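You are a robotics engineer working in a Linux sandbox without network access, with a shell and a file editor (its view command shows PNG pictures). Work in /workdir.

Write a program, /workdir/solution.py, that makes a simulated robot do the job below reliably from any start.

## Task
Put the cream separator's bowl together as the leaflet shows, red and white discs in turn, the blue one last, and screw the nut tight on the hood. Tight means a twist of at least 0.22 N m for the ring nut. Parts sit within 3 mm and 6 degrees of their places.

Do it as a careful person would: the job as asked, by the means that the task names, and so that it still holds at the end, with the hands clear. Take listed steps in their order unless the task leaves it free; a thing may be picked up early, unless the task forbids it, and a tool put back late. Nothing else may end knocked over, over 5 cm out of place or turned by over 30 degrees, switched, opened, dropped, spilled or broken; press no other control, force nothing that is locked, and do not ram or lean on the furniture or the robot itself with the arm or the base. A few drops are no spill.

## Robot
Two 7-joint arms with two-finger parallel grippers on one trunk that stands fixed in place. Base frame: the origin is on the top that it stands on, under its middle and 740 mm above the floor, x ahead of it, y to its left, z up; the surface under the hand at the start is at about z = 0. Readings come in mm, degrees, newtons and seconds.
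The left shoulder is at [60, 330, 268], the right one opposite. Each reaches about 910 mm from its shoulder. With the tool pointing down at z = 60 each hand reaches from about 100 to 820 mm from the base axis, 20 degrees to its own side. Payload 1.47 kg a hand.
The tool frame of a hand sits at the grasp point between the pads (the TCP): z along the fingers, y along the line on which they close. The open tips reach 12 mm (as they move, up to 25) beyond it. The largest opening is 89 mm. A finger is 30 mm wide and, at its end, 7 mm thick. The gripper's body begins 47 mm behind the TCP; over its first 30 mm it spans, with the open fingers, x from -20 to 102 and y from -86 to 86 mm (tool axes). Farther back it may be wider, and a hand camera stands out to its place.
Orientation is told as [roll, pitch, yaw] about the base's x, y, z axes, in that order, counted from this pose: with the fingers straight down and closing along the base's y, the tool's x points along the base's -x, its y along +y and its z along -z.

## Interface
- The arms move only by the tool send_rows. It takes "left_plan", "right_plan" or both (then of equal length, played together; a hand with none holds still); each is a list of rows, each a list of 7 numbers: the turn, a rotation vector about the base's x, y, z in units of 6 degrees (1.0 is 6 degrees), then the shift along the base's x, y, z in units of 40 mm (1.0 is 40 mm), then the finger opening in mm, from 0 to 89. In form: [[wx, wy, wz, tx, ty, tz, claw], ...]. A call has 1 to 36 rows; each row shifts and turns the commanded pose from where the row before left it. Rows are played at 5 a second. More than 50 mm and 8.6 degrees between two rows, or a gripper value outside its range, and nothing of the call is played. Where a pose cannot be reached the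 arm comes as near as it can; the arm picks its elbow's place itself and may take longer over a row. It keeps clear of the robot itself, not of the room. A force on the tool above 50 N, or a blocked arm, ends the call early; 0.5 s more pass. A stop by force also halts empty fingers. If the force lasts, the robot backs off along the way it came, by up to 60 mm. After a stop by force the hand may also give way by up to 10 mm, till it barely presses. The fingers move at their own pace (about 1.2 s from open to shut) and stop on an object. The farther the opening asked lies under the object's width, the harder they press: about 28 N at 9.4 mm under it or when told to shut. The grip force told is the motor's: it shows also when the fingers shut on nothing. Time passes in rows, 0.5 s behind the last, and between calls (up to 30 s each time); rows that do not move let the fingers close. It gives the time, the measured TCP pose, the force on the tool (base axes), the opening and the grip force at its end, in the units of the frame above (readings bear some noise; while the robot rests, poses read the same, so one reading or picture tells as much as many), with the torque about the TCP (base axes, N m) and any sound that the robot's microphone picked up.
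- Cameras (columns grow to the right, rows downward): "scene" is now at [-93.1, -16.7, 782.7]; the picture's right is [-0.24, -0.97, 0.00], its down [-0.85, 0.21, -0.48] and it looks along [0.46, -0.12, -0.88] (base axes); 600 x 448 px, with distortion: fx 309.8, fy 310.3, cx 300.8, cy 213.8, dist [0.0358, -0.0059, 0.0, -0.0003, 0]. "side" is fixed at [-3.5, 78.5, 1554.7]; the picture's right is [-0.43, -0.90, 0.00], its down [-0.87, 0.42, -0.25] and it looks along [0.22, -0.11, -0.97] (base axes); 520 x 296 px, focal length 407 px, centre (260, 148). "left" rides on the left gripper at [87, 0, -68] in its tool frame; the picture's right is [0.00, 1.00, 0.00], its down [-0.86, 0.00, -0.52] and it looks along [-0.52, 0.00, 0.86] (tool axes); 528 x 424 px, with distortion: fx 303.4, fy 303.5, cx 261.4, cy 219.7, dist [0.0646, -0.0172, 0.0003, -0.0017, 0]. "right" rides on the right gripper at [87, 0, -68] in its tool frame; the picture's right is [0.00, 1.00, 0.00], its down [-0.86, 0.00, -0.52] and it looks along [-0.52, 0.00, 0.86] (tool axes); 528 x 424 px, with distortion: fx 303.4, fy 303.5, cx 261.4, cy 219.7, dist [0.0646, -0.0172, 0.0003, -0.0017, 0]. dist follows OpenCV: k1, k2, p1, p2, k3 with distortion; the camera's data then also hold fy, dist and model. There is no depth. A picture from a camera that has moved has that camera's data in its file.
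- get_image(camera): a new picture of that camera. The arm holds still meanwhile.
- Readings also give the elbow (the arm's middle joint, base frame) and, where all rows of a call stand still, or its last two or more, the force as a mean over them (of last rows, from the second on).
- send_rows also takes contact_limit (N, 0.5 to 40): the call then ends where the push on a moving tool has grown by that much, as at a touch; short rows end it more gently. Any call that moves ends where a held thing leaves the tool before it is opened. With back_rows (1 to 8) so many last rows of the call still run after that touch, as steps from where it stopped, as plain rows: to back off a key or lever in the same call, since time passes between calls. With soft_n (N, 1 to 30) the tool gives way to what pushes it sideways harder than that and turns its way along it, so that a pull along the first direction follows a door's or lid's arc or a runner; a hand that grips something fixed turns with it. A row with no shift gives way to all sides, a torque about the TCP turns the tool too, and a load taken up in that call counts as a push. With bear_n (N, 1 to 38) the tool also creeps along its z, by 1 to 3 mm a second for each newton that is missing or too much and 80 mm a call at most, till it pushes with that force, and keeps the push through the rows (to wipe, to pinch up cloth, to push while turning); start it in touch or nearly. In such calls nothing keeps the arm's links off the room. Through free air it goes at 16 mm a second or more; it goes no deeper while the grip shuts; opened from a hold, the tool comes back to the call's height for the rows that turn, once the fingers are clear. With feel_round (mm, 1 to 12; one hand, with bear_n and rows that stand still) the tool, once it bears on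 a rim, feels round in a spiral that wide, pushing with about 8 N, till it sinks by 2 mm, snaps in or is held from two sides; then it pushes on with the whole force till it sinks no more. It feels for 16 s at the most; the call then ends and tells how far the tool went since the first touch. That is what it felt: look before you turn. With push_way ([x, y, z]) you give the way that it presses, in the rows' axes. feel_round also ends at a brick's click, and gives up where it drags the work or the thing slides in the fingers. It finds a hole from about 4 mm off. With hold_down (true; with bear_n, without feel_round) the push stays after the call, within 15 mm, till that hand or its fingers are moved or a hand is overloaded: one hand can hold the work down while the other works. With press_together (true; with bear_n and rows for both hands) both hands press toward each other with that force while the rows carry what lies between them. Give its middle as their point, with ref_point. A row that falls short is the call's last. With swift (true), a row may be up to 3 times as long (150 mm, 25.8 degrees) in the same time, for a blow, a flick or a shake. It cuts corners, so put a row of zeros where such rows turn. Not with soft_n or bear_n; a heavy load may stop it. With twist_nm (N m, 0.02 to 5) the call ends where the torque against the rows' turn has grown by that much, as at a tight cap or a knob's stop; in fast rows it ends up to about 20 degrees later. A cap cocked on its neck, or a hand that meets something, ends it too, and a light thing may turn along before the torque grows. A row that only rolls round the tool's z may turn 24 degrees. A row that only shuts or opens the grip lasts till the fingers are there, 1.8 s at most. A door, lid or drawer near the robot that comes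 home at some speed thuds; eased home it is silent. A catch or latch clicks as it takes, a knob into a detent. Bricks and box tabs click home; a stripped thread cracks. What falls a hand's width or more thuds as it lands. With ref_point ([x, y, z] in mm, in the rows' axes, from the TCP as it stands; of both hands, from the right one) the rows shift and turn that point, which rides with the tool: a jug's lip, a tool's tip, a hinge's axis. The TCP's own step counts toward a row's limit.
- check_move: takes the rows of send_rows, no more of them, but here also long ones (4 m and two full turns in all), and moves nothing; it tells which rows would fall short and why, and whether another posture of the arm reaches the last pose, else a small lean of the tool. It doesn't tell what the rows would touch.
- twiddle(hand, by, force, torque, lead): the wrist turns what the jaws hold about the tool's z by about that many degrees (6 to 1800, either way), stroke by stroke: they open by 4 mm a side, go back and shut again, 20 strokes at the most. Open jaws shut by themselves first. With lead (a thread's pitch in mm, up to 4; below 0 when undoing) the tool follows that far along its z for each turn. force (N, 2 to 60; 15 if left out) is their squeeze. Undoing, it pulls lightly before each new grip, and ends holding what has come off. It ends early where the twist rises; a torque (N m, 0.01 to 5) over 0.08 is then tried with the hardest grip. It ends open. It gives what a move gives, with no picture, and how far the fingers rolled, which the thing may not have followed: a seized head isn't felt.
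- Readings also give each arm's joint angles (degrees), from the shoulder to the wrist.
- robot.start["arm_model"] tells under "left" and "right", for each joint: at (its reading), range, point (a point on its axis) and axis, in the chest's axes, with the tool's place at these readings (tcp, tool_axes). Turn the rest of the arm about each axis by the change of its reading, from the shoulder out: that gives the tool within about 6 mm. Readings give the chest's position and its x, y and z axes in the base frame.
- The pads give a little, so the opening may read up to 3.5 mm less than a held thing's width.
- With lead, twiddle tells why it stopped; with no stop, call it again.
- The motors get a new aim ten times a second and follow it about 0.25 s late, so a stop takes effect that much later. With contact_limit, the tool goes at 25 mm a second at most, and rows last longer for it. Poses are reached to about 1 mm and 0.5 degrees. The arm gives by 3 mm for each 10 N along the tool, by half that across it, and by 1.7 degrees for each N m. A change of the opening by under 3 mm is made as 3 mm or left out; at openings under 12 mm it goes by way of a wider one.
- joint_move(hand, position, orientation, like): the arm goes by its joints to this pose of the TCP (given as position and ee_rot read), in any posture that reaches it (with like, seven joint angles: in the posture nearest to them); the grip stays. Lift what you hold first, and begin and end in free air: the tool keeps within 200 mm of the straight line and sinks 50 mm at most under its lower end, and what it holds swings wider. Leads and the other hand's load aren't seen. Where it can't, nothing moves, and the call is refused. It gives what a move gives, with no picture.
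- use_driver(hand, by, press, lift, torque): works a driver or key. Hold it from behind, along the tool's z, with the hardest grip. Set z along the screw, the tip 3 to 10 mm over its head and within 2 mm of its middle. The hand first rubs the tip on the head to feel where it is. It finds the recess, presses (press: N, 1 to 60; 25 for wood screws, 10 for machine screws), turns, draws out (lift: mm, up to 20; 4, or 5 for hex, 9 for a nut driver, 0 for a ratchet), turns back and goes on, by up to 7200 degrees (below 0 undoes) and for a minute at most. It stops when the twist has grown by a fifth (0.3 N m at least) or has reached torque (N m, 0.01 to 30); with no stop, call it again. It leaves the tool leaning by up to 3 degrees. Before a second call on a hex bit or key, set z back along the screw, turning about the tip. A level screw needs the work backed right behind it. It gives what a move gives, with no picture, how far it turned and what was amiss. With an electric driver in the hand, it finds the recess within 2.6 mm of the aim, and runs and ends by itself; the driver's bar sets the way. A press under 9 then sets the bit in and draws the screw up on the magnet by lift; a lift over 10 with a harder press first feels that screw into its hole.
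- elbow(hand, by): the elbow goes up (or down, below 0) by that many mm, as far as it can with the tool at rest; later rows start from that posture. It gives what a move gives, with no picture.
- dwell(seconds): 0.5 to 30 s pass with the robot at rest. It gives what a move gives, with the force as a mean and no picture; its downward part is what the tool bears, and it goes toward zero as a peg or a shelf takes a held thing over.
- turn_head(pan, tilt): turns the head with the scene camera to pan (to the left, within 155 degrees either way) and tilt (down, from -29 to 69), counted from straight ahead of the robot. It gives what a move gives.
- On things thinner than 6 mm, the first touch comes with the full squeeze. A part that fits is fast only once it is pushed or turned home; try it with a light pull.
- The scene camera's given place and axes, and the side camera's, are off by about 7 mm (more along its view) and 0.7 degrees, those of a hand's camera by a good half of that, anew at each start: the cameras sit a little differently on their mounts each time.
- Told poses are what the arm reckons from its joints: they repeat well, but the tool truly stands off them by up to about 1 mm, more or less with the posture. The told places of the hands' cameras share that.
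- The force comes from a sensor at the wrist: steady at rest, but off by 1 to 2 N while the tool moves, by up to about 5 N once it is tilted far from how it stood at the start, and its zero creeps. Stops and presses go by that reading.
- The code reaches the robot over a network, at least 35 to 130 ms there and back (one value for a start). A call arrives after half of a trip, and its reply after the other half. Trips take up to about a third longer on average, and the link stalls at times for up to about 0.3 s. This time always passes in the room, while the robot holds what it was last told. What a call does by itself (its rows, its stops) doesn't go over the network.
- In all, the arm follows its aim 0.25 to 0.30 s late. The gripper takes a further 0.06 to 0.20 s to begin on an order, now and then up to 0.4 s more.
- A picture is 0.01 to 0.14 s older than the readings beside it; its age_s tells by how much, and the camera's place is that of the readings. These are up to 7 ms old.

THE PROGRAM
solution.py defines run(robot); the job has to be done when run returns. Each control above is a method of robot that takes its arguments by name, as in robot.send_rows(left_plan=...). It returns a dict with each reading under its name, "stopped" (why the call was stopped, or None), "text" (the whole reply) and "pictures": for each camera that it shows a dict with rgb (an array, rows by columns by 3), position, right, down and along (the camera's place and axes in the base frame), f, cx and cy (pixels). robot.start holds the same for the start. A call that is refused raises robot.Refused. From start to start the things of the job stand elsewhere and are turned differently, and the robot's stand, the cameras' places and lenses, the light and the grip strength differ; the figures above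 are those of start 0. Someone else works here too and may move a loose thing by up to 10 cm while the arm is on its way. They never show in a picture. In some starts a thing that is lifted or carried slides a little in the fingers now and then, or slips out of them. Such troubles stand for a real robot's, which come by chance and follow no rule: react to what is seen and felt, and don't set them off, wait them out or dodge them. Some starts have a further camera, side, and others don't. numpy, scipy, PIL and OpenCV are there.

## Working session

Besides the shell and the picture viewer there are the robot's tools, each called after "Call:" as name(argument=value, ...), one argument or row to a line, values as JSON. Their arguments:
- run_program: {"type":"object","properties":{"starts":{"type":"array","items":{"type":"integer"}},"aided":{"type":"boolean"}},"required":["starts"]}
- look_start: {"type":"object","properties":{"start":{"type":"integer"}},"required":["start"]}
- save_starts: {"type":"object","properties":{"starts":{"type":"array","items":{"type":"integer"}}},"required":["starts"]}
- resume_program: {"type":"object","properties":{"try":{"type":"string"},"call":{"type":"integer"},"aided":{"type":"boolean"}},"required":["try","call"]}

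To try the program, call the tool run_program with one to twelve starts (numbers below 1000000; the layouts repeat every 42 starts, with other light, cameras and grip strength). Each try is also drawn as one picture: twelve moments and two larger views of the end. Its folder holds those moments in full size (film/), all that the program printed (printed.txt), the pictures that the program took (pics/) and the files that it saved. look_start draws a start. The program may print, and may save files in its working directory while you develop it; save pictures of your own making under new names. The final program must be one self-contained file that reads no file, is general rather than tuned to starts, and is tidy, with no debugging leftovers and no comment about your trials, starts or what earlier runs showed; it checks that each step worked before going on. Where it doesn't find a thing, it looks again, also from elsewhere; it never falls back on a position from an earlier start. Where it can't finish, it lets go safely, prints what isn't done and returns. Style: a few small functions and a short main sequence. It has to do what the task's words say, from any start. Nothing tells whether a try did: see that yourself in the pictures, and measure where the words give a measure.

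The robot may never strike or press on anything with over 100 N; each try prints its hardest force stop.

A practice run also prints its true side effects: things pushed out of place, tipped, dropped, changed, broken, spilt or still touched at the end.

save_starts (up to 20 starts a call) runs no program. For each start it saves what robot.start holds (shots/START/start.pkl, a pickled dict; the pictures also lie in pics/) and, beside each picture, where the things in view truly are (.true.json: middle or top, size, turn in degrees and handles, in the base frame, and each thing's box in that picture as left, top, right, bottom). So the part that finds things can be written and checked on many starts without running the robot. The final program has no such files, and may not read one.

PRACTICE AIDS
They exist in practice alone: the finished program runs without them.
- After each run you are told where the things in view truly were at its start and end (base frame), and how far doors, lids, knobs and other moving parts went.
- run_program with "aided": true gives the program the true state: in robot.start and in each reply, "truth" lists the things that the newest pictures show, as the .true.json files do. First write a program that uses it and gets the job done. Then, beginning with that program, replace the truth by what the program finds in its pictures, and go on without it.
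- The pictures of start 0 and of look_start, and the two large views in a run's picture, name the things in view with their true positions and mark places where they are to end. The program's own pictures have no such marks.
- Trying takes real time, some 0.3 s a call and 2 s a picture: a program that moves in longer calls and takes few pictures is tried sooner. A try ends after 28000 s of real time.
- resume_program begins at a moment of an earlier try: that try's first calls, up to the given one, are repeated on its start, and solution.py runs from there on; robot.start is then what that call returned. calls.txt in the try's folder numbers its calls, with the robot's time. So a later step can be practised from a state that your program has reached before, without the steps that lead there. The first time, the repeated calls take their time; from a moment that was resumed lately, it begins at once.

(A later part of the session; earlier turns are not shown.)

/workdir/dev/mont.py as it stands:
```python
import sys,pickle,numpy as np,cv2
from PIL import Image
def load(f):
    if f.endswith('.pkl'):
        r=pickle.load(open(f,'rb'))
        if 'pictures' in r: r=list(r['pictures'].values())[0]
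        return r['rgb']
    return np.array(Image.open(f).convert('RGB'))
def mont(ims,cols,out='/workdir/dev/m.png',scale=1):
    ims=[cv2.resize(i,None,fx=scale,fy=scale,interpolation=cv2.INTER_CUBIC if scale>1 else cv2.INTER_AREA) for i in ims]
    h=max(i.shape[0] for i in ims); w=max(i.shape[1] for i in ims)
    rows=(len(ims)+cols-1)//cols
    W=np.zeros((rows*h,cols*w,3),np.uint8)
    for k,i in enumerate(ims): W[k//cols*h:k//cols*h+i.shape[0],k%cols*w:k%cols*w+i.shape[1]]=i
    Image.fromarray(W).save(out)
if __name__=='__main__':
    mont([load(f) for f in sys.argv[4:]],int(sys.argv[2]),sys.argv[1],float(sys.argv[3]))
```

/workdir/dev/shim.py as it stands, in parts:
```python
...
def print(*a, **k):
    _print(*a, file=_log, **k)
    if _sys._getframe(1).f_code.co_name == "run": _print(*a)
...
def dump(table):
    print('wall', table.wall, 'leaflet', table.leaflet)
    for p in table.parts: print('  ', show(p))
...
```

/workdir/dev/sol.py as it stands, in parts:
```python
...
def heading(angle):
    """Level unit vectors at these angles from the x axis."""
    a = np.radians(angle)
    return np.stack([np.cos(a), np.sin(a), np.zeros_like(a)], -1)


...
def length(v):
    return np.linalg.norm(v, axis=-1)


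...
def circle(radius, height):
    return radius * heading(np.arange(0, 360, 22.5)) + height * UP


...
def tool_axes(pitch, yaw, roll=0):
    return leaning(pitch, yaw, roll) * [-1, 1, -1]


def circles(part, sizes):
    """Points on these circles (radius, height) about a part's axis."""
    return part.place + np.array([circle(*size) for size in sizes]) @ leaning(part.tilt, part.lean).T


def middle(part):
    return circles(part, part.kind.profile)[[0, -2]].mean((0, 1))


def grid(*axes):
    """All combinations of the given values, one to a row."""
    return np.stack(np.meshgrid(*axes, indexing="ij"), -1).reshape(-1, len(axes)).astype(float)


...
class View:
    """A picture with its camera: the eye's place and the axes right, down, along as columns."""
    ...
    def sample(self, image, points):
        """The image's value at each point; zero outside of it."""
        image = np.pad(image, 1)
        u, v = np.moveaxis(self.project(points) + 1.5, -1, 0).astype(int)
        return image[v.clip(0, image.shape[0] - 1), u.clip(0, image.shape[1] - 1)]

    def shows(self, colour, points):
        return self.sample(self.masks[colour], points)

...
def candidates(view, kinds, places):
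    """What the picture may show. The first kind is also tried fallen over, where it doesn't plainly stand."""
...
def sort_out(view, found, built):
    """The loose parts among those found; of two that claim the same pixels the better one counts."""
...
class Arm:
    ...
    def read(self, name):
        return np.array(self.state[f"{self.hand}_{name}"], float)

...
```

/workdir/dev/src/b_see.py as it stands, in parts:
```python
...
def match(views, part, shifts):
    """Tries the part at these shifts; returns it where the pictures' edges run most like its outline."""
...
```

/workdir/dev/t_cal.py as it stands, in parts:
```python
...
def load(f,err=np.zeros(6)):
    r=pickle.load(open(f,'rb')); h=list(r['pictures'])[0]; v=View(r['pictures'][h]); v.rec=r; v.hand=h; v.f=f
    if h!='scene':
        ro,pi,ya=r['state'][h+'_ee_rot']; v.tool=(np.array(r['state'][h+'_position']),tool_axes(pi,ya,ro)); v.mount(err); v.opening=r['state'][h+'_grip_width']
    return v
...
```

View /tmp/nut.png

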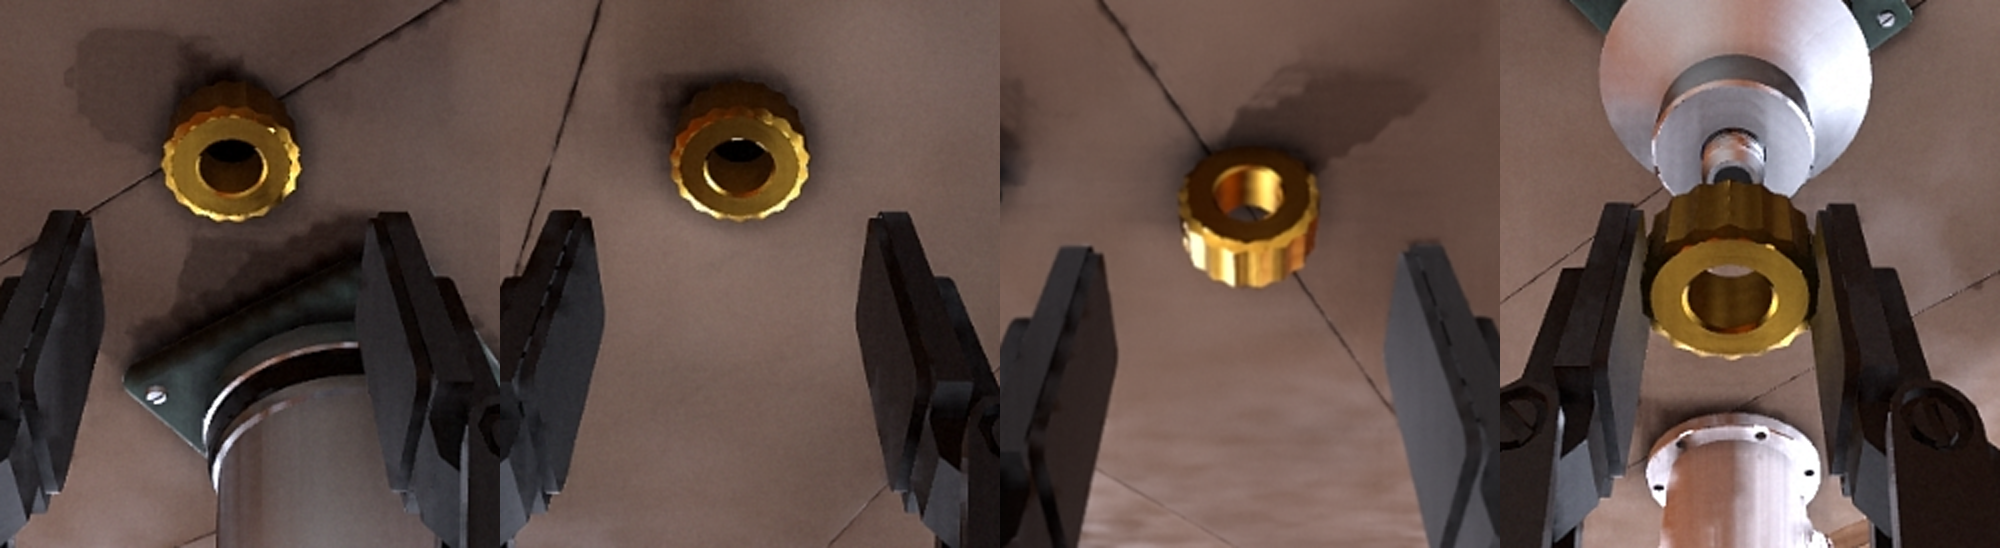

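```bash
cd /workdir/dev && W=260 ./lg 018_start14 . | sed -n '/^wall/,+1p;/^plan red disc \[123/,/^plan white/p' | sed -E 's/ F \[[^]]*\]//' | head -60; cat ../runs/018_start14/printed.txt | tail -5
```

```text
wall (np.float64(46.2), np.float64(601.2)) leaflet (array([520.6, -29.3, 0.]), np.float64(37.2))
 hood [570.7 -345.7 0.] ev 4.4
plan red disc [123.3 173.3 26.7] tilt 180 lean 59 ev 0.9 [(8, 'left', 153, 112), (3, 'right', 153, 193), (3, 'right', -153, 333)]
[228] pick>travel>follow t399 l [229.7 -14. 231.8] [0.1 -14.6 88.7] w 88.4 J [-77 7 146 121 -9 79 -19] E [87 316 564] 
[229] pick>travel>follow t401 l [132.1 149.1 199.9] [0. -27. 111.9] w 88.4 J [-83 33 154 148 -9 90 13] E [98 446 539] 
[230] pick>look_closely>view p050 []
seen red disc [123.4 173.6 27.2] tilt 180 lean 110 ev 3.1
[231] pick>grip>slide t408 l [133.6 150.9 76.1] [0. -27.1 112.4] w 88.4 J [-81 17 148 159 -9 63 8] E [95 369 561] 
[232] pick>grip>view p051 []
last look red disc [123.4 173.2 27.8] tilt 180 lean 77 ev 3.1
[233] pick>grip>slide t411 l [124.3 170.6 30.4] [0. -27.2 111.9] w 88.4 J [-79 11 144 165 -8 52 6] E [92 336 564] 
[234] pick>grip>set_fingers t412 l [124.3 170.5 30.6] [0.1 -27.2 111.9] w 70.0 J [-79 11 144 165 -8 52 6] E [92 337 564] 
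[235] pick>lift>slide t413 l [124.4 170.7 38.7] [0. -27.2 111.9] w 70.0 J [-79 13 145 164 -9 54 7] E [95 348 563] 
[236] pick>lift>slide t415 l [123.7 170.7 167.5] [0. -27.2 111.9] w 70.0 J [-84 36 154 155 -11 86 13] E [97 461 533] 
offer red disc [260. 0. 330.] tilt 76 lean -90 ev 0.0 (np.float64(30.810277296106488), array([260. , 3.4, 332.1, 76.5, 90.])) (np.float64(30.962169889085875), array([260. , -45. , 340.8, 76.5, 270.]))
[237] hand_over>travel>follow t419 l [330. 258.1 259.7] [-0.2 0.3 120.] w 70.0 J [-105 59 139 143 -35 88 -8] E [34 561 454] 
[238] hand_over>travel>follow t420 l [330. 257.3 259.4] [-0.1 0.2 119.9] w 70.0 J [-151 41 169 146 -8 74 -37] E [-68 414 524] 
[239] hand_over>travel>follow t422 l [325.7 132.3 296.4] [0.2 38.5 105.4] w 70.0 J [-125 58 151 158 1 46 -44] E [-50 529 461] 
[240] hand_over>travel>follow t425 l [324.2 130.5 295.4] [0.4 38.6 105.2] w 70.0 J [-96 80 132 156 -40 58 -11] E [67 615 355] the left forearm leant on something, up to 37 N | stops so far: 1 | STOP the arm was blocked (forearm on something outs
[241] fit_part>hand_over>follow t427 r [293.2 -462.1 356.2] [0.1 25.7 -153.2] w 88.4 J [-10 -58 -24 142 0 78 -53] E [-163 -312 464] stops so far: 1
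[242] fit_part>hand_over>follow t429 r [325.2 -303.6 361.6] [0.1 51.1 -121.8] w 88.4 J [11 -68 -29 154 20 67 -69] E [-186 -403 419] stops so far: 1
[243] fit_part>hand_over>follow t430 r [325.4 -304. 361.7] [0.2 51.1 -121.8] w 88.4 J [-32 -56 -5 151 47 88 -96] E [-123 -222 477] stops so far: 1
[244] fit_part>hand_over>follow t432 r [259.7 -156.3 367.6] [0. 76.6 -89.8] w 88.4 J [-13 -55 -7 162 66 101 -111] E [-146 -288 479] stops so far: 1
[245] hand_over>grip>slide t435 r [260.4 -107.3 355.4] [0. 76.6 -89.9] w 49.7 J [-9 -58 2 166 77 94 -109] E [-157 -293 468] stops so far: 1
[246] hand_over>grip>view p052 []
last look red disc [258.3 1.5 330.2] tilt 76 lean -90 ev -inf
[247] fit_part>hand_over>slide t437 r [260.7 -218.4 382.3] [0.1 76.6 -89.8] w 49.7 J [-15 -48 -18 155 55 107 -114] E [-123 -297 501] stops so far: 1
set down [233.4 -94.3 -2.8 153. 262.4] [-310, -310, -307, -314, -281, -317, -314, -320, -281, -320, -324, -327, -281, -354, -281, -331, -324, -281, -380, -281, -408, -281, -281, -412, -389]
[248] travel>park>follow t439 r [302.9 -340.3 371.7] [-0.4 50.8 -121.9] w 49.7 J [-33 -53 -12 147 41 94 -98] E [-117 -228 484] stops so far: 1
[249] travel>park>follow t441 r [273. -471.6 361.] [0. 25.5 -153.] w 49.7 J [-49 -51 -5 140 21 86 -80] E [-72 -187 493] stops so far: 1
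[250] travel>park>follow t443 r [174.7 -575. 349.5] [0.2 0.1 174.9] w 49.7 J [-66 -40 1 132 1 89 -60] E [1 -192 525] stops so far: 1
[251] set_down>travel>follow t445 l [317.7 74.7 401.2] [-0.2 67.1 144.] w 70.0 J [-124 65 168 164 -60 21 54] E [-67 539 437] stops so far: 1
[252] set_down>travel>follow t446 l [318. 74.8 401.] [-0.2 67.1 144.] w 70.0 J [-130 65 173 166 -50 17 47] E [-90 521 440] left hand out of reach, approached as far as the arm can: row 1 | stops so far: 1
[253] set_down>travel>follow t448 l [301. 17. 369.2] [178.4 84.2 1.9] w 70.0 J [-80 17 174 149 -91 100 131] E [72 365 563] stops so far: 1
[254] set_down>travel>follow t450 l [282.4 -21.6 345.3] [-179.9 64.8 30.6] w 70.0 J [-65 -25 154 120 -75 121 137] E [9 168 512] left hand out of reach, approached as far as the arm can: row 6 (row 6: the arm would meet the other arm; short by 1
[255] set_down>travel>follow t451 l [282.4 -21.5 345.2] [-179.8 64.8 30.6] w 70.0 J [-65 -25 154 120 -75 121 137] E [9 168 513] left hand out of reach, approached as far as the arm can: row 1 (row 1: the arm would meet the other arm; short by 1
[256] fit_part>set_down>slide t453 l [277. -28.2 308.4] [-177. 61. 38.4] w 70.0 J [-60 -39 146 114 -68 118 135] E [-24 128 470] left hand out of reach, approached as far as the arm can: row 2 (row 2: the arm would meet the robot's body; short by
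[257] let_go>release>set_fingers t454 l [277. -28.2 308.4] [-177. 61. 38.3] w 88.7 J [-60 -39 146 114 -68 118 135] E [-24 128 470] heard: thud, thud | stops so far: 1
[258] set_down>let_go>slide t456 l [277. -28.4 308.9] [-179.8 61. 35.9] w 88.7 J [-61 -38 148 113 -68 119 137] E [-20 126 470] stops so far: 1
[259] set_down>let_go>set_fingers t456 l [276.9 -28.5 308.9] [-179.8 61. 35.9] w 88.7 J [-61 -38 148 113 -68 119 137] E [-20 126 470] stops so far: 1
[260] set_down>let_go>view p053 []
[261] glance>park>follow t459 l [349.9 107.9 324.1] [0.3 75.7 -178.9] w 88.7 J [-67 55 149 164 -98 99 114] E [169 516 473] stops so far: 1
[262] glance>park>follow t460 l [349.9 107.9 324.1] [0.1 75.8 -178.9] w 88.7 J [-98 46 171 164 -89 75 116] E [44 503 510] stops so far: 1
[263] glance>park>follow t462 l [361.1 228.5 336.9] [0.1 37.9 150.2] w 88.7 J [-99 88 146 154 -58 78 34] E [42 622 320] stops so far: 1
[264] glance>park>follow t464 l [361. 228.2 337.1] [-0.1 37.9 150.2] w 88.7 J [-158 64 174 160 3 47 -14] E [-162 423 443] stops so far: 1
[265] glance>park>follow t466 l [330.2 330. 350.3] [0.1 0.1 120.2] w 88.7 J [-137 48 154 130 -19 94 -36] E [-58 474 501] stops so far: 1
[266] survey>glance>head_view p054 
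[267] survey>travel>follow t469 l [335.2 275.9 360.9] [-0.2 13.6 92.3] w 88.7 J [-124 53 147 130 -14 89 -56] E [-33 516 481] stops so far: 1
[268] survey>travel>follow t470 l [335.1 275.4 360.9] [-0.1 13.5 92.3] w 88.7 J [-164 41 169 131 6 87 -80] E [-84 382 523] stops so far: 1
[269] survey>travel>follow t472 l [333.2 231.4 370.6] [-0.4 25.1 69.9] w 88.7 J [-137 40 151 127 7 89 -90] E [-34 452 523] stops so far: 1
[270] find>survey>view p055 []
[271] survey>travel>follow t474 l [301.5 44.5 369.1] [0.5 25.2 40.3] w 88.7 J [-112 20 152 114 16 88 -99] E [63 390 560] stops so far: 1
[272] survey>travel>follow t476 l [206.7 -74.1 370.5] [-0.1 24.9 19.9] w 88.7 J [-92 8 151 104 21 88 -102] E [86 326 565] stops so far: 1
[273] find>survey>view p056 []
[274] travel>park>follow t479 l [350.4 144.5 359.3] [-0.2 11.7 73.1] w 88.7 J [-115 33 151 123 -5 82 -67] E [31 452 538] stops so far: 1
[275] travel>park>follow t481 l [330.2 329.5 349.4] [0.3 0. 120.2] w 88.7 J [-140 46 156 130 -17 93 -38] E [-62 461 505] stops so far: 1
[276] survey>travel>follow t483 r [297.5 -587.7 359.9] [0. 12.3 -152.5] w 88.4 J [-53 -26 -2 122 12 83 -84] E [9 -264 554] stops so far: 1
[277] survey>travel>follow t485 r [431.9 -544.3 370.] [-0.2 25.2 -120.] w 88.4 J [-41 -7 -2 103 24 90 -105] E [72 -343 565] stops so far: 1
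[278] find>survey>view p057 []
[279] survey>travel>follow t487 r [487.2 -367.2 370.1] [0.2 24.9 -95.2] w 88.4 J [-28 -7 9 104 25 90 -106] E [77 -330 565] stops so far: 1
```

```bash
cd /workdir/dev && W=330 ./lg 018_start12 . | sed -n '/^wall/,+12p;/^plan blue/,+12p' | sed -E 's/ F \[[^]]*\]//' | head -50
```

```text
wall (np.float64(45.75), np.float64(554)) leaflet (array([475.7, -33.4, 0.]), np.float64(39.75))
 disc carrier [316.6 -48. 0.] ev 4.3
 white disc [124. 186.9 0.] ev 4.1
 blue disc [308.6 186.6 0.] ev 3.7
 sealing ring [194. -184.9 0.] ev 3.1
 red disc [276.6 68.2 0.] ev 3.0
 white disc [548.3 -464. 0.] ev 2.6
 hood [459.5 -304. 0.] ev 2.5
 ring nut [341.9 -324.9 0.] ev 2.5
 red disc [128.3 -62.4 0.] ev 2.3
 red disc [688.5 -281.5 0.] ev 1.6
 white disc [820.2 -455.5 0.] ev 1.3
 ring nut [955.7 -550.2 0.] ev 0.2
plan blue disc [309.1 186.4 0.] ev 4.1 [(15, 'right', -15, 304), (14, 'right', -27, 294), (14, 'left', 27, 100)]
[272] pick>travel>follow t502 r [394.1 -66. 212.6] [0.3 12.2 -153.5] w 88.7 J [32 -16 7 139 -2 44 14] E [33 -340 564] 
[273] pick>travel>follow t505 r [368. 70.6 206.] [0. -2.2 -101.5] w 88.7 J [42 10 12 109 -3 64 -24] E [127 -256 548] 
[274] pick>travel>follow t506 r [351.7 111.3 204.2] [-0.3 -6.4 -86.8] w 88.7 J [45 17 15 99 -8 70 -31] E [146 -226 533] right hand out of reach, approached as far as the arm can: row 3 (row 3: the arm would meet the other arm; short by 15.0 mm and 5.0 degrees)
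[275] pick>look_closely>view p061 []
seen None
[276] glance>park>follow t509 r [390.9 -155. 237.6] [0.5 -4.7 -110.] w 88.7 J [28 -16 2 131 -3 68 -39] E [32 -343 564] 
[277] glance>park>follow t511 r [322. -407.1 292.7] [-0.3 -2.6 -146.] w 88.7 J [8 -42 -17 140 -12 83 -36] E [-93 -367 521] 
[278] glance>park>follow t514 r [174.2 -574.6 349.9] [-0.2 0. 175.] w 88.7 J [-12 -51 -30 130 -23 97 -30] E [-140 -313 488] 
[279] survey>glance>head_view p062 
[280] survey>travel>follow t516 l [328.2 104.4 359.1] [-0.1 12.3 64.9] w 88.7 J [30 -27 2 122 13 83 -85] E [-14 370 554] 
[281] survey>travel>follow t519 l [206.9 -73.9 370.1] [0.3 25.3 20.1] w 88.7 J [45 -7 10 103 26 90 -106] E [66 311 565] 
[282] find>survey>view p063 []
plan blue disc [308.5 185.5 0.] ev 2.4 [(14, 'right', -15, 304), (14, 'right', -27, 294), (13, 'left', 27, 100)]
[295] pick>travel>follow t540 r [253.3 135.5 285.] [0. 5.1 -37.7] w 88.7 J [35 5 31 103 3 72 -77] E [100 -268 556] 
[296] pick>travel>follow t541 r [291. 179.3 218.9] [0.1 -10.3 -51.5] w 88.7 J [46 24 28 89 -20 76 -49] E [154 -195 517] right hand out of reach, approached as far as the arm can: row 4 (row 4: the arm would meet the other arm; short by 26.0 mm and 6.0 degrees)
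[297] pick>look_closely>view p067 [('cream disc', [309, 187, 18], 0, 0)]
seen blue disc [308.1 186.8 0.] ev 3.7
[298] pick>grip>slide t543 r [291.3 178.7 216.] [0.1 -10.3 -51.5] w 50.0 J [46 24 28 89 -20 76 -49] E [154 -196 516] right hand out of reach, approached as far as the arm can: row 1 (row 1: the arm would meet the other arm; short by 22.0 mm and 1.0 degrees)
[299] pick>grip>view p068 [('cream disc', [309, 187, 18], 0, 0)]
last look blue disc [308.6 186.5 0.] ev 3.5
[300] pick>grip>slide t544 r [291.3 178.7 216.] [0.1 -10.3 -51.5] w 50.0 J [46 24 28 89 -20 76 -49] E [154 -196 516] right hand out of reach, approached as far as the arm can: row 1 (row 1: the arm would meet the other arm; short by 28.0 mm and 1.0 degrees)
[301] pick>grip>set_fingers t546 r [291.3 178.7 215.9] [0.1 -10.3 -52.] w 18.1 J [46 24 28 89 -20 76 -49] E [154 -195 516] 
[302] let_go>release>set_fingers t547 r [291.3 178.7 215.9] [0.1 -10.3 -52.] w 48.1 J [46 24 28 89 -20 76 -49] E [154 -195 516] 
[303] pick>let_go>slide t548 r [291.5 178.8 220.3] [0.1 -10.3 -52.] w 48.1 J [46 24 28 89 -20 77 -49] E [153 -196 517] 
[304] pick>let_go>set_fingers t550 r [291.6 178.7 220.1] [0.1 -10.3 -52.] w 88.7 J [46 24 28 89 -20 77 -49] E [154 -196 517] 
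plan blue disc [308.5 186.3 0.] ev 4.0 [(15, 'right', -15, 304), (14, 'left', 27, 100), (14, 'right', -27, 294)]
[306] pick>travel>follow t551 r [291.6 178.7 220.1] [0.1 -10.3 -52.] w 88.7 J [46 24 28 89 -20 77 -49] E [154 -196 517] right hand out of reach, approached as far as the arm can: row 1 (row 1: the arm would meet the other arm; short by 28.0 mm and 6.0 degrees)
[307] pick>look_closely>view p070 [('cream disc', [309, 187, 18], 0, 0)]
seen blue disc [308.5 186.3 0.] ev 4.1
[308] pick>grip>slide t553 r [291.6 178.7 220.1] [0.1 -10.3 -52.] w 50.0 J [46 24 28 89 -20 77 -49] E [154 -196 517] right hand out of reach, approached as far as the arm can: row 1 (row 1: the arm would meet the other arm; short by 25.0 mm and 1.0 degrees)
[309] pick>grip>view p071 [('cream disc', [309, 187, 18], 0, 0)]
last look blue disc [308.5 186.3 0.] ev 3.7
[310] pick>grip>slide t554 r [291.6 178.7 220.1] [0.1 -10.3 -52.] w 50.0 J [46 24 28 89 -20 77 -49] E [154 -196 517] right hand out of reach, approached as far as the arm can: row 1 (row 1: the arm would meet the other arm; short by 28.0 mm and 1.0 degrees)
[311] pick>grip>set_fingers t555 r [291.6 178.7 220.1] [0.1 -10.3 -52.] w 18.1 J [46 24 28 89 -20 77 -49] E [154 -196 517] 
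[312] let_go>release>set_fingers t557 r [291.6 178.7 220.1] [0.1 -10.3 -52.] w 48.1 J [46 24 28 89 -20 77 -49] E [154 -196 517] 
[313] pick>let_go>slide t558 r [291.6 178.7 220.1] [0.1 -10.3 -52.] w 48.1 J [46 24 28 89 -20 77 -49] E [154 -196 517] 
```

```bash
cd /workdir/dev && python3 - <<'E'
import re,glob,numpy as np,pickle
for f in sorted(glob.glob('../runs/01[2-8]*/log.txt')):
    rows=[]
    for l in open(f):
        m=re.match(r'\[(\d+)\] (\S+) t\d+ ([lr]) \[([^]]*)\] \[([^]]*)\].* J \[([^]]*)\] E \[([^]]*)\]',l)
        if m: rows.append((int(m[1]),m[2],m[3],np.array(m[4].split(),float),np.array(m[5].split(),float),np.array(m[6].split(),float),np.array(m[7].split(),float)))
    out=[]
    for h in 'lr':
        r=[x for x in rows if x[2]==h]
        if not r: continue
        fl=[x for x in r if abs(x[5][2])>100]
        out.append(f"{h}: {len(fl)}/{len(r)} minEz {min(x[6][2] for x in r):.0f}"+(f" first [{fl[0][0]}] {fl[0][1]} {fl[0][3].round()} {fl[0][4].round()} J{fl[0][5][:3]}" if fl else ''))
    print(f.split('/')[2],' | '.join(out))
s=pickle.load(open(glob.glob('../shots/*/start.pkl')[0],'rb'))
for j in s['arm_model']['left']['joints'] if 'joints' in s['arm_model']['left'] else s['arm_model']['left']: print(j)
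E
```

```text
012_start0 
013_start1 l: 2/49 minEz 452 first [93] put_on>lower>slide [ 288. -115.   61.] [  0.  45. 122.] J[-40. -43. 113.] | r: 0/33 minEz 436
013_start12 l: 0/31 minEz 495 | r: 0/97 minEz 473
013_start2 l: 0/165 minEz 424 | r: 0/124 minEz 431
013_start3 l: 0/145 minEz 461 | r: 0/93 minEz 443
014_start1 l: 145/268 minEz 373 first [402] put_on>travel>follow [ 330. -101.  206.] [ -0.  -0. 122.] J[-60. -21. 110.] | r: 1/265 minEz 413 first [183] fit_part>pick>slide [346.  22. 134.] [   0.   -0. -129.] J[-57. -15. 106.]
014_start12 l: 0/86 minEz 348 | r: 0/106 minEz 409
014_start2 l: 0/136 minEz 440 | r: 0/107 minEz 391
014_start3 l: 0/149 minEz 460 | r: 0/145 minEz 479
014_start4 l: 0/116 minEz 363 | r: 0/139 minEz 436
014_start5 l: 83/209 minEz 378 first [336] pick>travel>follow [ 203. -219.  199.] [ -0. -15. 134.] J[-72. -45. 124.] | r: 0/155 minEz 446
014_start6 l: 0/232 minEz 460 | r: 0/229 minEz 410
014_start7 l: 45/236 minEz 357 first [115] fit_part>pick>slide [274.   4.  28.] [ 0. 45. 85.] J[ 142.  -54. -105.] | r: 0/152 minEz 425
015_start0 l: 36/174 minEz 361 first [237] glance>park>follow [392. 532. 286.] [  -0.   47. -179.] J[  46.   34. -122.] | r: 8/183 minEz 272 first [219] travel>park>follow [ 175. -574.  350.] [ -0.  -0. 175.] J[  46.   21. -129.]
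016_start0 l: 0/205 minEz 361 | r: 36/160 minEz 269 first [184] pick>travel>follow [447. -25. 200.] [  -0.   -0. -142.] J[-79. -14. 112.]
016_start7 l: 8/206 minEz 326 first [165] travel>follow [430.  27. 258.] [ 0. 43. 84.] J[-66.  58. 103.] | r: 0/158 minEz 197
017_start0 r: 0/1 minEz 522
018_start1 l: 0/145 minEz 422 | r: 0/128 minEz 444
018_start12 l: 0/78 minEz 435 | r: 0/231 minEz 264
018_start14 l: 78/111 minEz 320 first [81] put_on>travel>follow [ 345. -224.  194.] [  0.  45. 151.] J[-47. -41. 110.] | r: 0/186 minEz 419
018_start3 l: 0/163 minEz 453 | r: 0/114 minEz 469
018_start4 l: 0/77 minEz 457 | r: 0/170 minEz 404
018_start5 l: 0/100 minEz 394 | r: 22/205 minEz 429 first [338] pick>travel>follow [ 123. -730.  204.] [  1. -25.  20.] J[   0.   21. -101.]
018_start6 l: 4/185 minEz 425 first [382] pick>grip>slide [231. -80.  73.] [ -0.  -0. 112.] J[-46. -26. 113.] | r: 0/146 minEz 397
018_start7 l: 0/179 minEz 444 | r: 0/209 minEz 427
at
range
point
axis
slides
tcp
tool_axes
```

```bash
cd /workdir/dev && python3 - <<'E'
import pickle,glob
s=pickle.load(open(glob.glob('../shots/*/start.pkl')[0],'rb'))
for h in ('left','right'):
  m=s['arm_model'][h]
  for k in m: print(h,k,m[k])
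E
W=200 ./lg 018_start14 '\] [a-z_>]* t[0-9]* l ' | sed -E 's/ F \[[^]]*\]//; s/ w [0-9.]*//' | sed -n '22,50p'
```

```text
left at [-49.96, -13.57, 21.25, 108.53, 4.94, 84.2, 150.22]
left range [[-175.0, 175.0], [-116.0, 118.0], [-175.0, 175.0], [-3.0, 181.0], [-175.0, 175.0], [-95.0, 178.0], [-175.0, 175.0]]
left point [[60.0, 330.0, 0.0], [60.0, 330.0, 0.0], [15.8, 277.4, 284.9], [61.0, 301.6, 296.3], [366.9, 468.8, 338.4], [366.9, 468.8, 338.4], [432.8, 506.4, 241.3]]
left axis [[0.0, 0.0, -1.0], [-0.7656, 0.6433, 0.0], [0.1509, 0.1796, -0.9721], [-0.4869, 0.8693, 0.085], [-0.8637, -0.4937, 0.1016], [-0.4963, 0.8681, -0.0006], [0.0002, 0.0008, 1.0]]
left slides [False, False, False, False, False, False, False]
left tcp [432.8, 506.3, 91.5]
left tool_axes [[-1.0, 0.0005, 0.0002], [0.0005, 1.0, -0.0008], [-0.0002, -0.0008, -1.0]]
right at [41.37, 0.93, 4.85, 91.6, -0.16, 87.48, -133.73]
right range [[-175.0, 175.0], [-116.0, 118.0], [-175.0, 175.0], [-3.0, 181.0], [-175.0, 175.0], [-95.0, 178.0], [-175.0, 175.0]]
right point [[60.0, -330.0, 0.0], [60.0, -330.0, 0.0], [63.6, -326.9, 293.0], [99.9, -289.0, 292.2], [339.0, -39.5, 354.5], [339.0, -39.5, 354.5], [391.7, 15.3, 257.5]]
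right axis [[0.0, 0.0, 1.0], [-0.6609, 0.7505, 0.0], [0.0121, 0.0107, 0.9999], [-0.722, 0.6919, 0.0014], [0.6912, 0.7213, -0.044], [-0.7221, 0.6918, -0.0014], [0.001, -0.0009, -1.0]]
right slides [False, False, False, False, False, False, False]
right tcp [391.9, 15.1, 107.7]
right tool_axes [[-1.0, 0.0007, -0.001], [0.0007, 1.0, -0.0009], [0.001, -0.0009, -1.0]]
[55] travel>park>follow t93 l [383.4 196.9 359.6] [0. 12.7 82.5] J [29 -27 -12 122 7 82 -80] E [-13 382 552] 
[56] travel>park>follow t95 l [329.3 330.2 350.] [0.1 -0.1 119.9] J [13 -41 -8 131 -5 90 -54] E [-87 371 523] 
[69] pick>travel>follow t118 l [331. 132.9 274.1] [-0.3 22.8 94.1] J [33 -39 -7 148 17 60 -66] E [-57 413 529] 
[70] pick>travel>follow t120 l [308.1 -49.2 229.] [-0.1 36.1 78.9] J [54 -15 -6 141 45 40 -85] E [49 355 564] 
[71] pick>travel>follow t121 l [256.5 -229.9 199.6] [0.2 45.2 69.1] J [62 12 2 119 66 35 -99] E [110 232 545] 
[73] pick>grip>slide t128 l [257.7 -230.2 74.] [0.2 45.3 69.4] J [62 27 3 117 86 30 -123] E [142 172 507] 
[75] pick>grip>slide t131 l [240.8 -271.5 28.2] [-0.3 44.7 69.1] J [64 37 6 108 91 25 -126] E [150 131 470] 
[76] pick>grip>set_fingers t132 l [240.8 -271.5 28.2] [-0.3 44.7 69.1] J [64 37 6 108 91 25 -126] E [150 131 470] 
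[77] pick>lift>slide t134 l [240.9 -271.3 36.3] [-0.3 44.7 69.1] J [64 36 5 108 90 25 -124] E [148 134 474] 
[78] pick>lift>slide t136 l [241.6 -271.3 193.3] [0.3 44.8 69.5] J [69 17 -1 112 66 32 -95] E [111 202 532] 
[79] put_on>travel>follow t138 l [204.3 -70.6 332.6] [-0.1 45. 93.5] J [57 -38 9 150 41 30 -50] E [-23 444 530] 
[80] put_on>travel>follow t140 l [242.6 -67.6 324.4] [0.1 44.7 131.3] J [28 -44 40 150 31 24 -2] E [-112 383 505] 
[81] put_on>travel>follow t142 l [345.3 -224.2 193.8] [0.2 45.2 151.3] J [-47 -41 110 120 23 11 31] E [-45 146 477] 
[82] put_on>travel>follow t144 l [344.8 -224.1 193.9] [0.2 45.2 151.2] J [-71 -21 134 117 -48 17 84] E [51 187 529] 
[84] fit_part>put_on>slide t145 l [350.7 -227.2 192.8] [-0.5 45.1 150.8] J [-73 -22 135 116 -46 17 82] E [53 182 526] 
[85] put_on>lower>slide t152 l [350.1 -226.2 60.6] [0.5 44.8 151.5] J [-71 -45 129 115 -51 -1 101] E [24 99 452] STOP CONTACT
[86] let_go>release>set_fingers t153 l [349.7 -226.6 60.8] [0.6 44.8 151.5] J [-71 -45 129 115 -51 -2 101] E [24 99 452] 
[87] put_on>let_go>slide t155 l [350. -226.5 219.8] [-0.1 44.7 151.] J [-74 -18 138 116 -46 21 78] E [60 199 535] 
[88] put_on>let_go>set_fingers t156 l [350.2 -226. 219.5] [-0.1 44.7 151.] J [-74 -18 137 116 -46 21 78] E [60 199 535] 
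[90] travel>park>follow t159 l [363.9 -17.1 308.7] [0.2 35.1 144.5] J [-80 35 139 139 -52 45 52] E [116 457 531] 
[91] travel>park>follow t161 l [354.8 165.5 359.6] [-0.3 21. 134.6] J [-89 64 144 136 -40 81 20] E [94 573 436] 
[92] travel>park>follow t162 l [354.4 165. 359.1] [-0.3 20.8 134.6] J [-141 45 170 139 -2 65 -14] E [-66 444 513] 
[93] travel>park>follow t164 l [330.3 330.3 350.] [0.1 -0.1 119.8] J [-134 48 153 130 -20 94 -35] E [-54 481 498] 
[185] pick>travel>follow t334 l [162.7 236.4 434.] [0. -10. 76.2] J [-109 53 175 121 -11 120 -41] E [-3 523 486] 
[186] pick>travel>follow t336 l [77.1 219.1 383.5] [-0.1 -19.6 36.8] J [-59 57 175 131 -14 123 -30] E [176 514 471] 
[187] pick>travel>follow t338 l [-16.7 159.2 199.9] [0.1 -26.9 2.8] J [-14 46 155 155 -29 94 -20] E [238 351 506] 
[189] pick>grip>slide t344 l [-17.3 155.2 95.5] [0.1 -26.8 2.8] J [-13 33 145 165 -36 72 -16] E [189 329 536] 
[191] pick>grip>slide t346 l [5. 157.3 50.9] [0.1 -26.8 2.8] J [-15 27 139 170 -44 61 -15] E [165 323 546] 
[192] pick>grip>set_fingers t348 l [4.8 157.3 50.9] [-0.1 -27.3 2.9] J [-15 27 139 170 -43 61 -15] E [162 321 547] 
```

```bash
cd /workdir/dev && python3 mont.py /tmp/m.png 3 1 ../runs/018_start6/p073_right.pkl ../runs/018_start5/p072_right.pkl ../runs/018_start6/p076_scene.pkl  ../runs/018_start12/p062_scene.pkl $(ls ../runs/018_start7/p*left.pkl | tail -2)
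```

```text
(no output)
```

View /tmp/m.png

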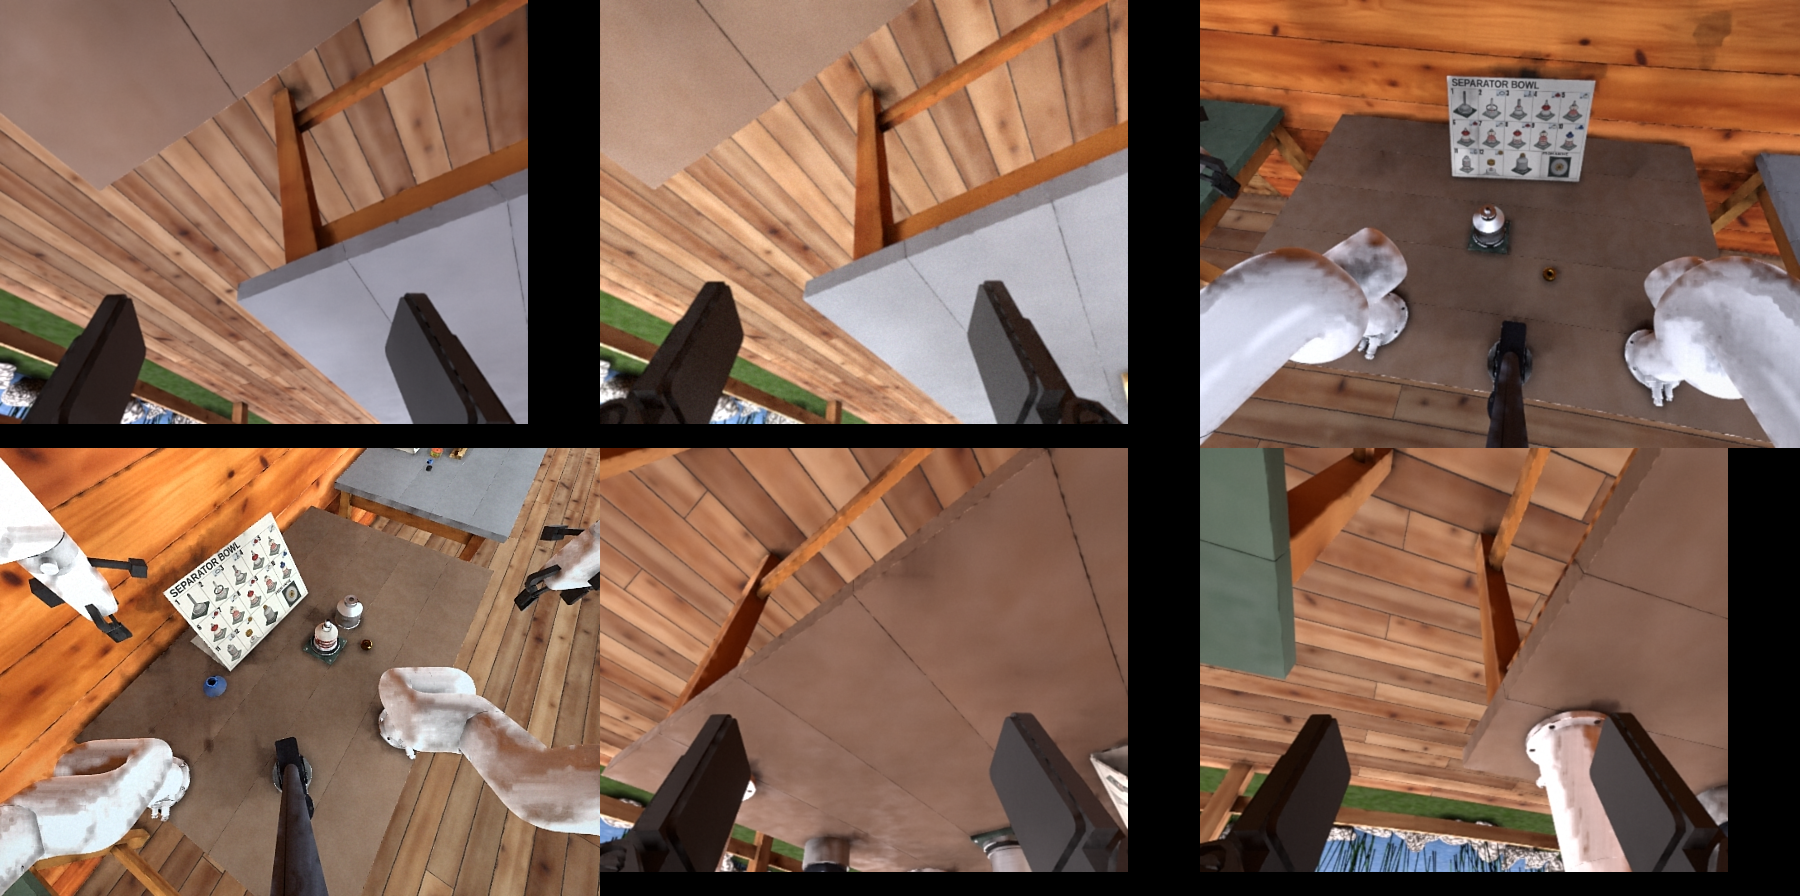

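```bash
cd /workdir/dev && cat t_held.py | head -30; cat > t_phantom.py <<'E'
import pickle,glob,sys,re,numpy as np
from multiprocessing import Pool
import sol as S
np.set_printoptions(precision=2,suppress=True,linewidth=200)
places=S.grid(np.arange(-100,950,5),np.arange(-850,850,5),[0])
def one(f):
    d=pickle.load(open(f,'rb')); cam=list(d['pictures'])[0]
    if not any(w in d['who'] for w in('survey','glance','look_closely','let_go')): return []
    st=d['state']; tool=None; op=None
    if cam!='scene':
        r,p,y=st[cam+'_ee_rot']; tool=(np.array(st[cam+'_position']),S.tool_axes(p,y,r)); op=st[cam+'_grip_width']
    v=S.View(d['pictures'][cam],tool,op)
    log=open(f.rsplit('/',1)[0]+'/log.txt').read()
    w=[float(x) for x in re.findall(r'float64\(([-\d.]+)\)',re.search(r'^wall.*',log,re.M)[0])[:2]]
    pl=places[places@S.heading(w[0])<w[1]-5]
    nuts=[np.array(t['centre']) for g in glob.glob(f.rsplit('/',1)[0]+'/p00[12]*.pkl')+[f] for t in pickle.load(open(g,'rb'))['truth'] if t['name']=='ring nut']
    out=[]
    for p in S.sort_out(v,list(S.candidates(v,[S.NUT],pl)),[]):
        true=any(S.length((S.middle(p)-n)[:2])<25 for n in nuts)
        rgb=np.float32(v.pic['rgb']); r,g,b=np.log(S.cv2.GaussianBlur(rgb,(0,0),0.8)+8).transpose(2,0,1)
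        tone=np.stack([(r+g+b)/3,r-g,g-b]); brown=(abs(tone[0]-4.4)<0.6)&(abs(tone[1]-0.24)<0.13)&(abs(tone[2]-0.17)<0.13)
        tone-=np.median(tone[:,brown],axis=1)[:,None,None]
        pts=S.circles(p,[(12,1),(12,15.5)])
        m=S.middle(p)
        out.append((true,f[8:],p.place,p.tilt,p.evidence,[np.median(v.sample(t,pts)) for t in tone],v.shows('table',m+S.circle(35,0)).mean(),v.shows('brass',m+S.circle(35,0)).mean(),v.shows('table',m+S.circle(55,0)).mean()))
    return out
if __name__=='__main__':
    fs=sorted(f for a in sys.argv[1:] for f in glob.glob(f'../runs/{a}/p*.pkl'))
    with Pool() as P: res=sum(P.map(one,fs),[])
    pickle.dump(res,open('/tmp/ph.pkl','wb'))
    for t in (True,False):
        a=np.array([[r[4],*r[5],r[5][2]-2*r[5][1],*r[6:]] for r in res if r[0]==t]); print(t,len(a),'ev light red yellow y-2r table35 brass35 table55'); print(np.percentile(a,[0,5,25,50,75,95,100],axis=0))
E
nproc; time python3 t_phantom.py '018*' '014*'
```

```text
from t_cal import *
import re
NAME={'sealing ring':RING,'disc carrier':CARRIER,'ribbed disc':RED,'smooth disc':WHITE,'cream disc':BLUE,'bowl hood':HOOD,'ring nut':NUT}
def cals(d):
    c=[np.array(re.search(r'\[(.*)\]',l)[1].split(),float) for l in open(f'../runs/{d}/log.txt') if l.startswith('cal ')]
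    return dict(zip(('right','left'),c))
def views(d):
    C=cals(d)
    for f in sorted(glob.glob(f'../runs/{d}/p*.pkl')):
        h=f[:-4].split('_')[-1]
        if h in C: v=load(f,C[h][:6]); v.spindle=np.r_[C[h][6:],0]; yield v
if __name__=='__main__':
  for d in sys.argv[1:]:
    for v in views(d):
        for t in v.rec['truth']:
            if t['name'] in NAME and t['foot_top_z'][0]>145:
                k=NAME[t['name']]; foot=np.r_[t['centre'][:2],t['foot_top_z'][0]]; fw=unit(v.tool[1][:,0]*[1,1,0]); out=[]
                for off in ((0,0),(0,7),(4,0)):
                    x,sh,n=fit(k,[v],lambda x,_:(foot+(x[0]+off[0])*fw+(x[1]+off[1])*UP+x[2]*v.tool[1][:,1],np.eye(3)),(4,6,1),(10,6,4,2,2)); out+=[(x+[*off,0]).round(1),round(sh,2)]
                print(d[4:],k.name,*out)
2
True 488 ev light red yellow y-2r table35 brass35 table55
[[ 0.09 -1.44 -0.22  0.12 -0.59  0.56  0.    0.44]
 [ 0.52 -1.27 -0.01  0.44 -0.2   0.69  0.    0.56]
 [ 1.27 -1.    0.1   0.69  0.08  0.94  0.    0.88]
 [ 2.02 -0.67  0.33  0.81  0.28  1.    0.    0.94]
 [ 2.55 -0.25  0.42  1.01  0.59  1.    0.    1.  ]
 [ 3.22  0.44  0.53  1.15  0.71  1.    0.    1.  ]
 [ 3.9   0.76  0.61  1.38  0.82  1.    0.    1.  ]]
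False 418 ev light red yellow y-2r table35 brass35 table55
[[ 0.01 -1.28 -0.43  0.07 -0.75  0.    0.    0.12]
 [ 0.08 -0.87  0.08  0.22 -0.51  0.12  0.    0.31]
 [ 0.24 -0.29  0.2   0.32 -0.36  0.19  0.19  0.31]
 [ 0.39 -0.07  0.28  0.39 -0.19  0.31  0.31  0.44]
 [ 0.64  0.07  0.41  0.45 -0.04  0.5   0.44  0.56]
 [ 1.59  0.29  0.53  0.62  0.1   0.62  0.62  0.69]
 [ 2.89  0.34  0.72  0.88  1.31  0.88  0.69  0.94]]
real	2m9.953s
user	3m42.933s
sys	0m13.368s
```

```bash
cd /workdir/dev && python3 - <<'E'
import pickle,numpy as np
np.set_printoptions(precision=2,suppress=True,linewidth=200)
res=pickle.load(open('/tmp/ph.pkl','rb'))
for name,f in (('t35>.6',lambda r:r[6]>.6),('t35>.65',lambda r:r[6]>.65),('t35>.5&nobrass',lambda r:r[6]>.5 and r[7]==0),('t-2b>.5',lambda r:r[6]-2*r[7]>.5),('t55>.4,nobrass',lambda r:r[8]>.4 and r[7]==0)):
    print(name,sum(f(r) for r in res if r[0]),sum(f(r) for r in res if not r[0]))
for r in [r for r in res if not r[0] and r[6]-2*r[7]>.5][:25]: print(r[1],r[2],round(r[3]),round(r[4],1),np.array(r[5]),r[6],r[7],r[8])
E
```

```text
t35>.6 487 26
t35>.65 467 18
t35>.5&nobrass 488 22
t-2b>.5 488 26
t55>.4,nobrass 488 36
014_start1/p066_scene.pkl [287.44 440.35  17.55] 93 0.5 [-0.15  0.28  0.27] 0.5625 0.0 0.4375
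014_start3/p084_right.pkl [  48.44 -641.95   17.72] 90 0.3 [-0.3   0.3   0.25] 0.875 0.0625 0.9375
014_start3/p099_scene.pkl [137.49 706.11   0.  ] 0 0.3 [-0.24  0.31  0.32] 0.5625 0.0 0.4375
014_start5/p013_scene.pkl [ 634.99 -384.21    0.  ] 0 0.6 [-0.1   0.26  0.39] 0.625 0.0 0.625
014_start5/p023_scene.pkl [ 634.39 -384.46    0.  ] 0 0.8 [-0.1   0.27  0.38] 0.5625 0.0 0.625
014_start5/p028_right.pkl [ 598.73 -368.34   17.61] 98 0.1 [-0.01  0.22  0.24] 0.75 0.0 0.4375
014_start5/p063_right.pkl [ 582.1  -365.39   17.57] 79 1.0 [-0.02  0.22  0.23] 0.75 0.0 0.4375
014_start5/p090_scene.pkl [ 634.78 -384.41    0.  ] 0 0.5 [-0.12  0.28  0.4 ] 0.5625 0.0 0.625
014_start5/p103_right.pkl [ 582.1  -366.34   17.84] 79 0.4 [-0.03  0.23  0.22] 0.75 0.0 0.4375
014_start5/p106_scene.pkl [ 634.88 -384.56    0.  ] 0 0.5 [-0.12  0.27  0.4 ] 0.625 0.0 0.6875
014_start5/p114_scene.pkl [ 635.43 -384.22    0.  ] 0 0.4 [-0.12  0.28  0.41] 0.5625 0.0 0.6875
014_start6/p017_right.pkl [ 175.44 -581.74   17.69] 90 0.1 [-0.54  0.4   0.45] 0.75 0.0625 0.5625
014_start6/p081_scene.pkl [ 463.7  -257.71    0.  ] 0 0.1 [-0.28  0.31  0.39] 0.5625 0.0 0.6875
014_start6/p089_scene.pkl [ 463.73 -258.12    0.  ] 0 0.0 [-0.29  0.32  0.39] 0.5625 0.0 0.6875
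014_start6/p125_right.pkl [ 459.47 -261.43   17.52] 94 0.2 [-0.14  0.27  0.27] 0.625 0.0 0.625
014_start6/p141_scene.pkl [ 463.61 -257.76    0.  ] 0 0.2 [-0.27  0.31  0.39] 0.5625 0.0 0.6875
014_start6/p153_right.pkl [ 177.12 -582.23   17.71] 90 0.1 [-0.61  0.41  0.45] 0.6875 0.0625 0.6875
014_start6/p156_scene.pkl [ 463.88 -256.97    0.  ] 0 0.0 [-0.29  0.32  0.39] 0.5625 0.0 0.6875
014_start6/p164_scene.pkl [ 463.48 -258.34    0.  ] 0 0.0 [-0.28  0.32  0.38] 0.5625 0.0 0.6875
014_start6/p171_scene.pkl [ 463.67 -257.76    0.  ] 0 0.1 [-0.27  0.32  0.38] 0.5625 0.0 0.6875
018_start5/p018_right.pkl [ 597.33 -370.29   17.59] 98 0.3 [0.02 0.22 0.23] 0.75 0.0 0.4375
018_start6/p017_right.pkl [ 176.11 -582.22   17.74] 90 0.2 [-0.69  0.45  0.44] 0.75 0.0625 0.5625
018_start7/p084_scene.pkl [ 417.64 -257.05    0.  ] 0 0.7 [-0.85  0.54  0.88] 0.75 0.0 0.6875
018_start7/p092_scene.pkl [ 416.71 -253.79    0.  ] 0 0.2 [-0.76  0.52  0.84] 0.5625 0.0 0.6875
018_start7/p100_scene.pkl [ 417.73 -255.62    0.  ] 0 0.6 [-0.85  0.53  0.8 ] 0.6875 0.0 0.6875
```

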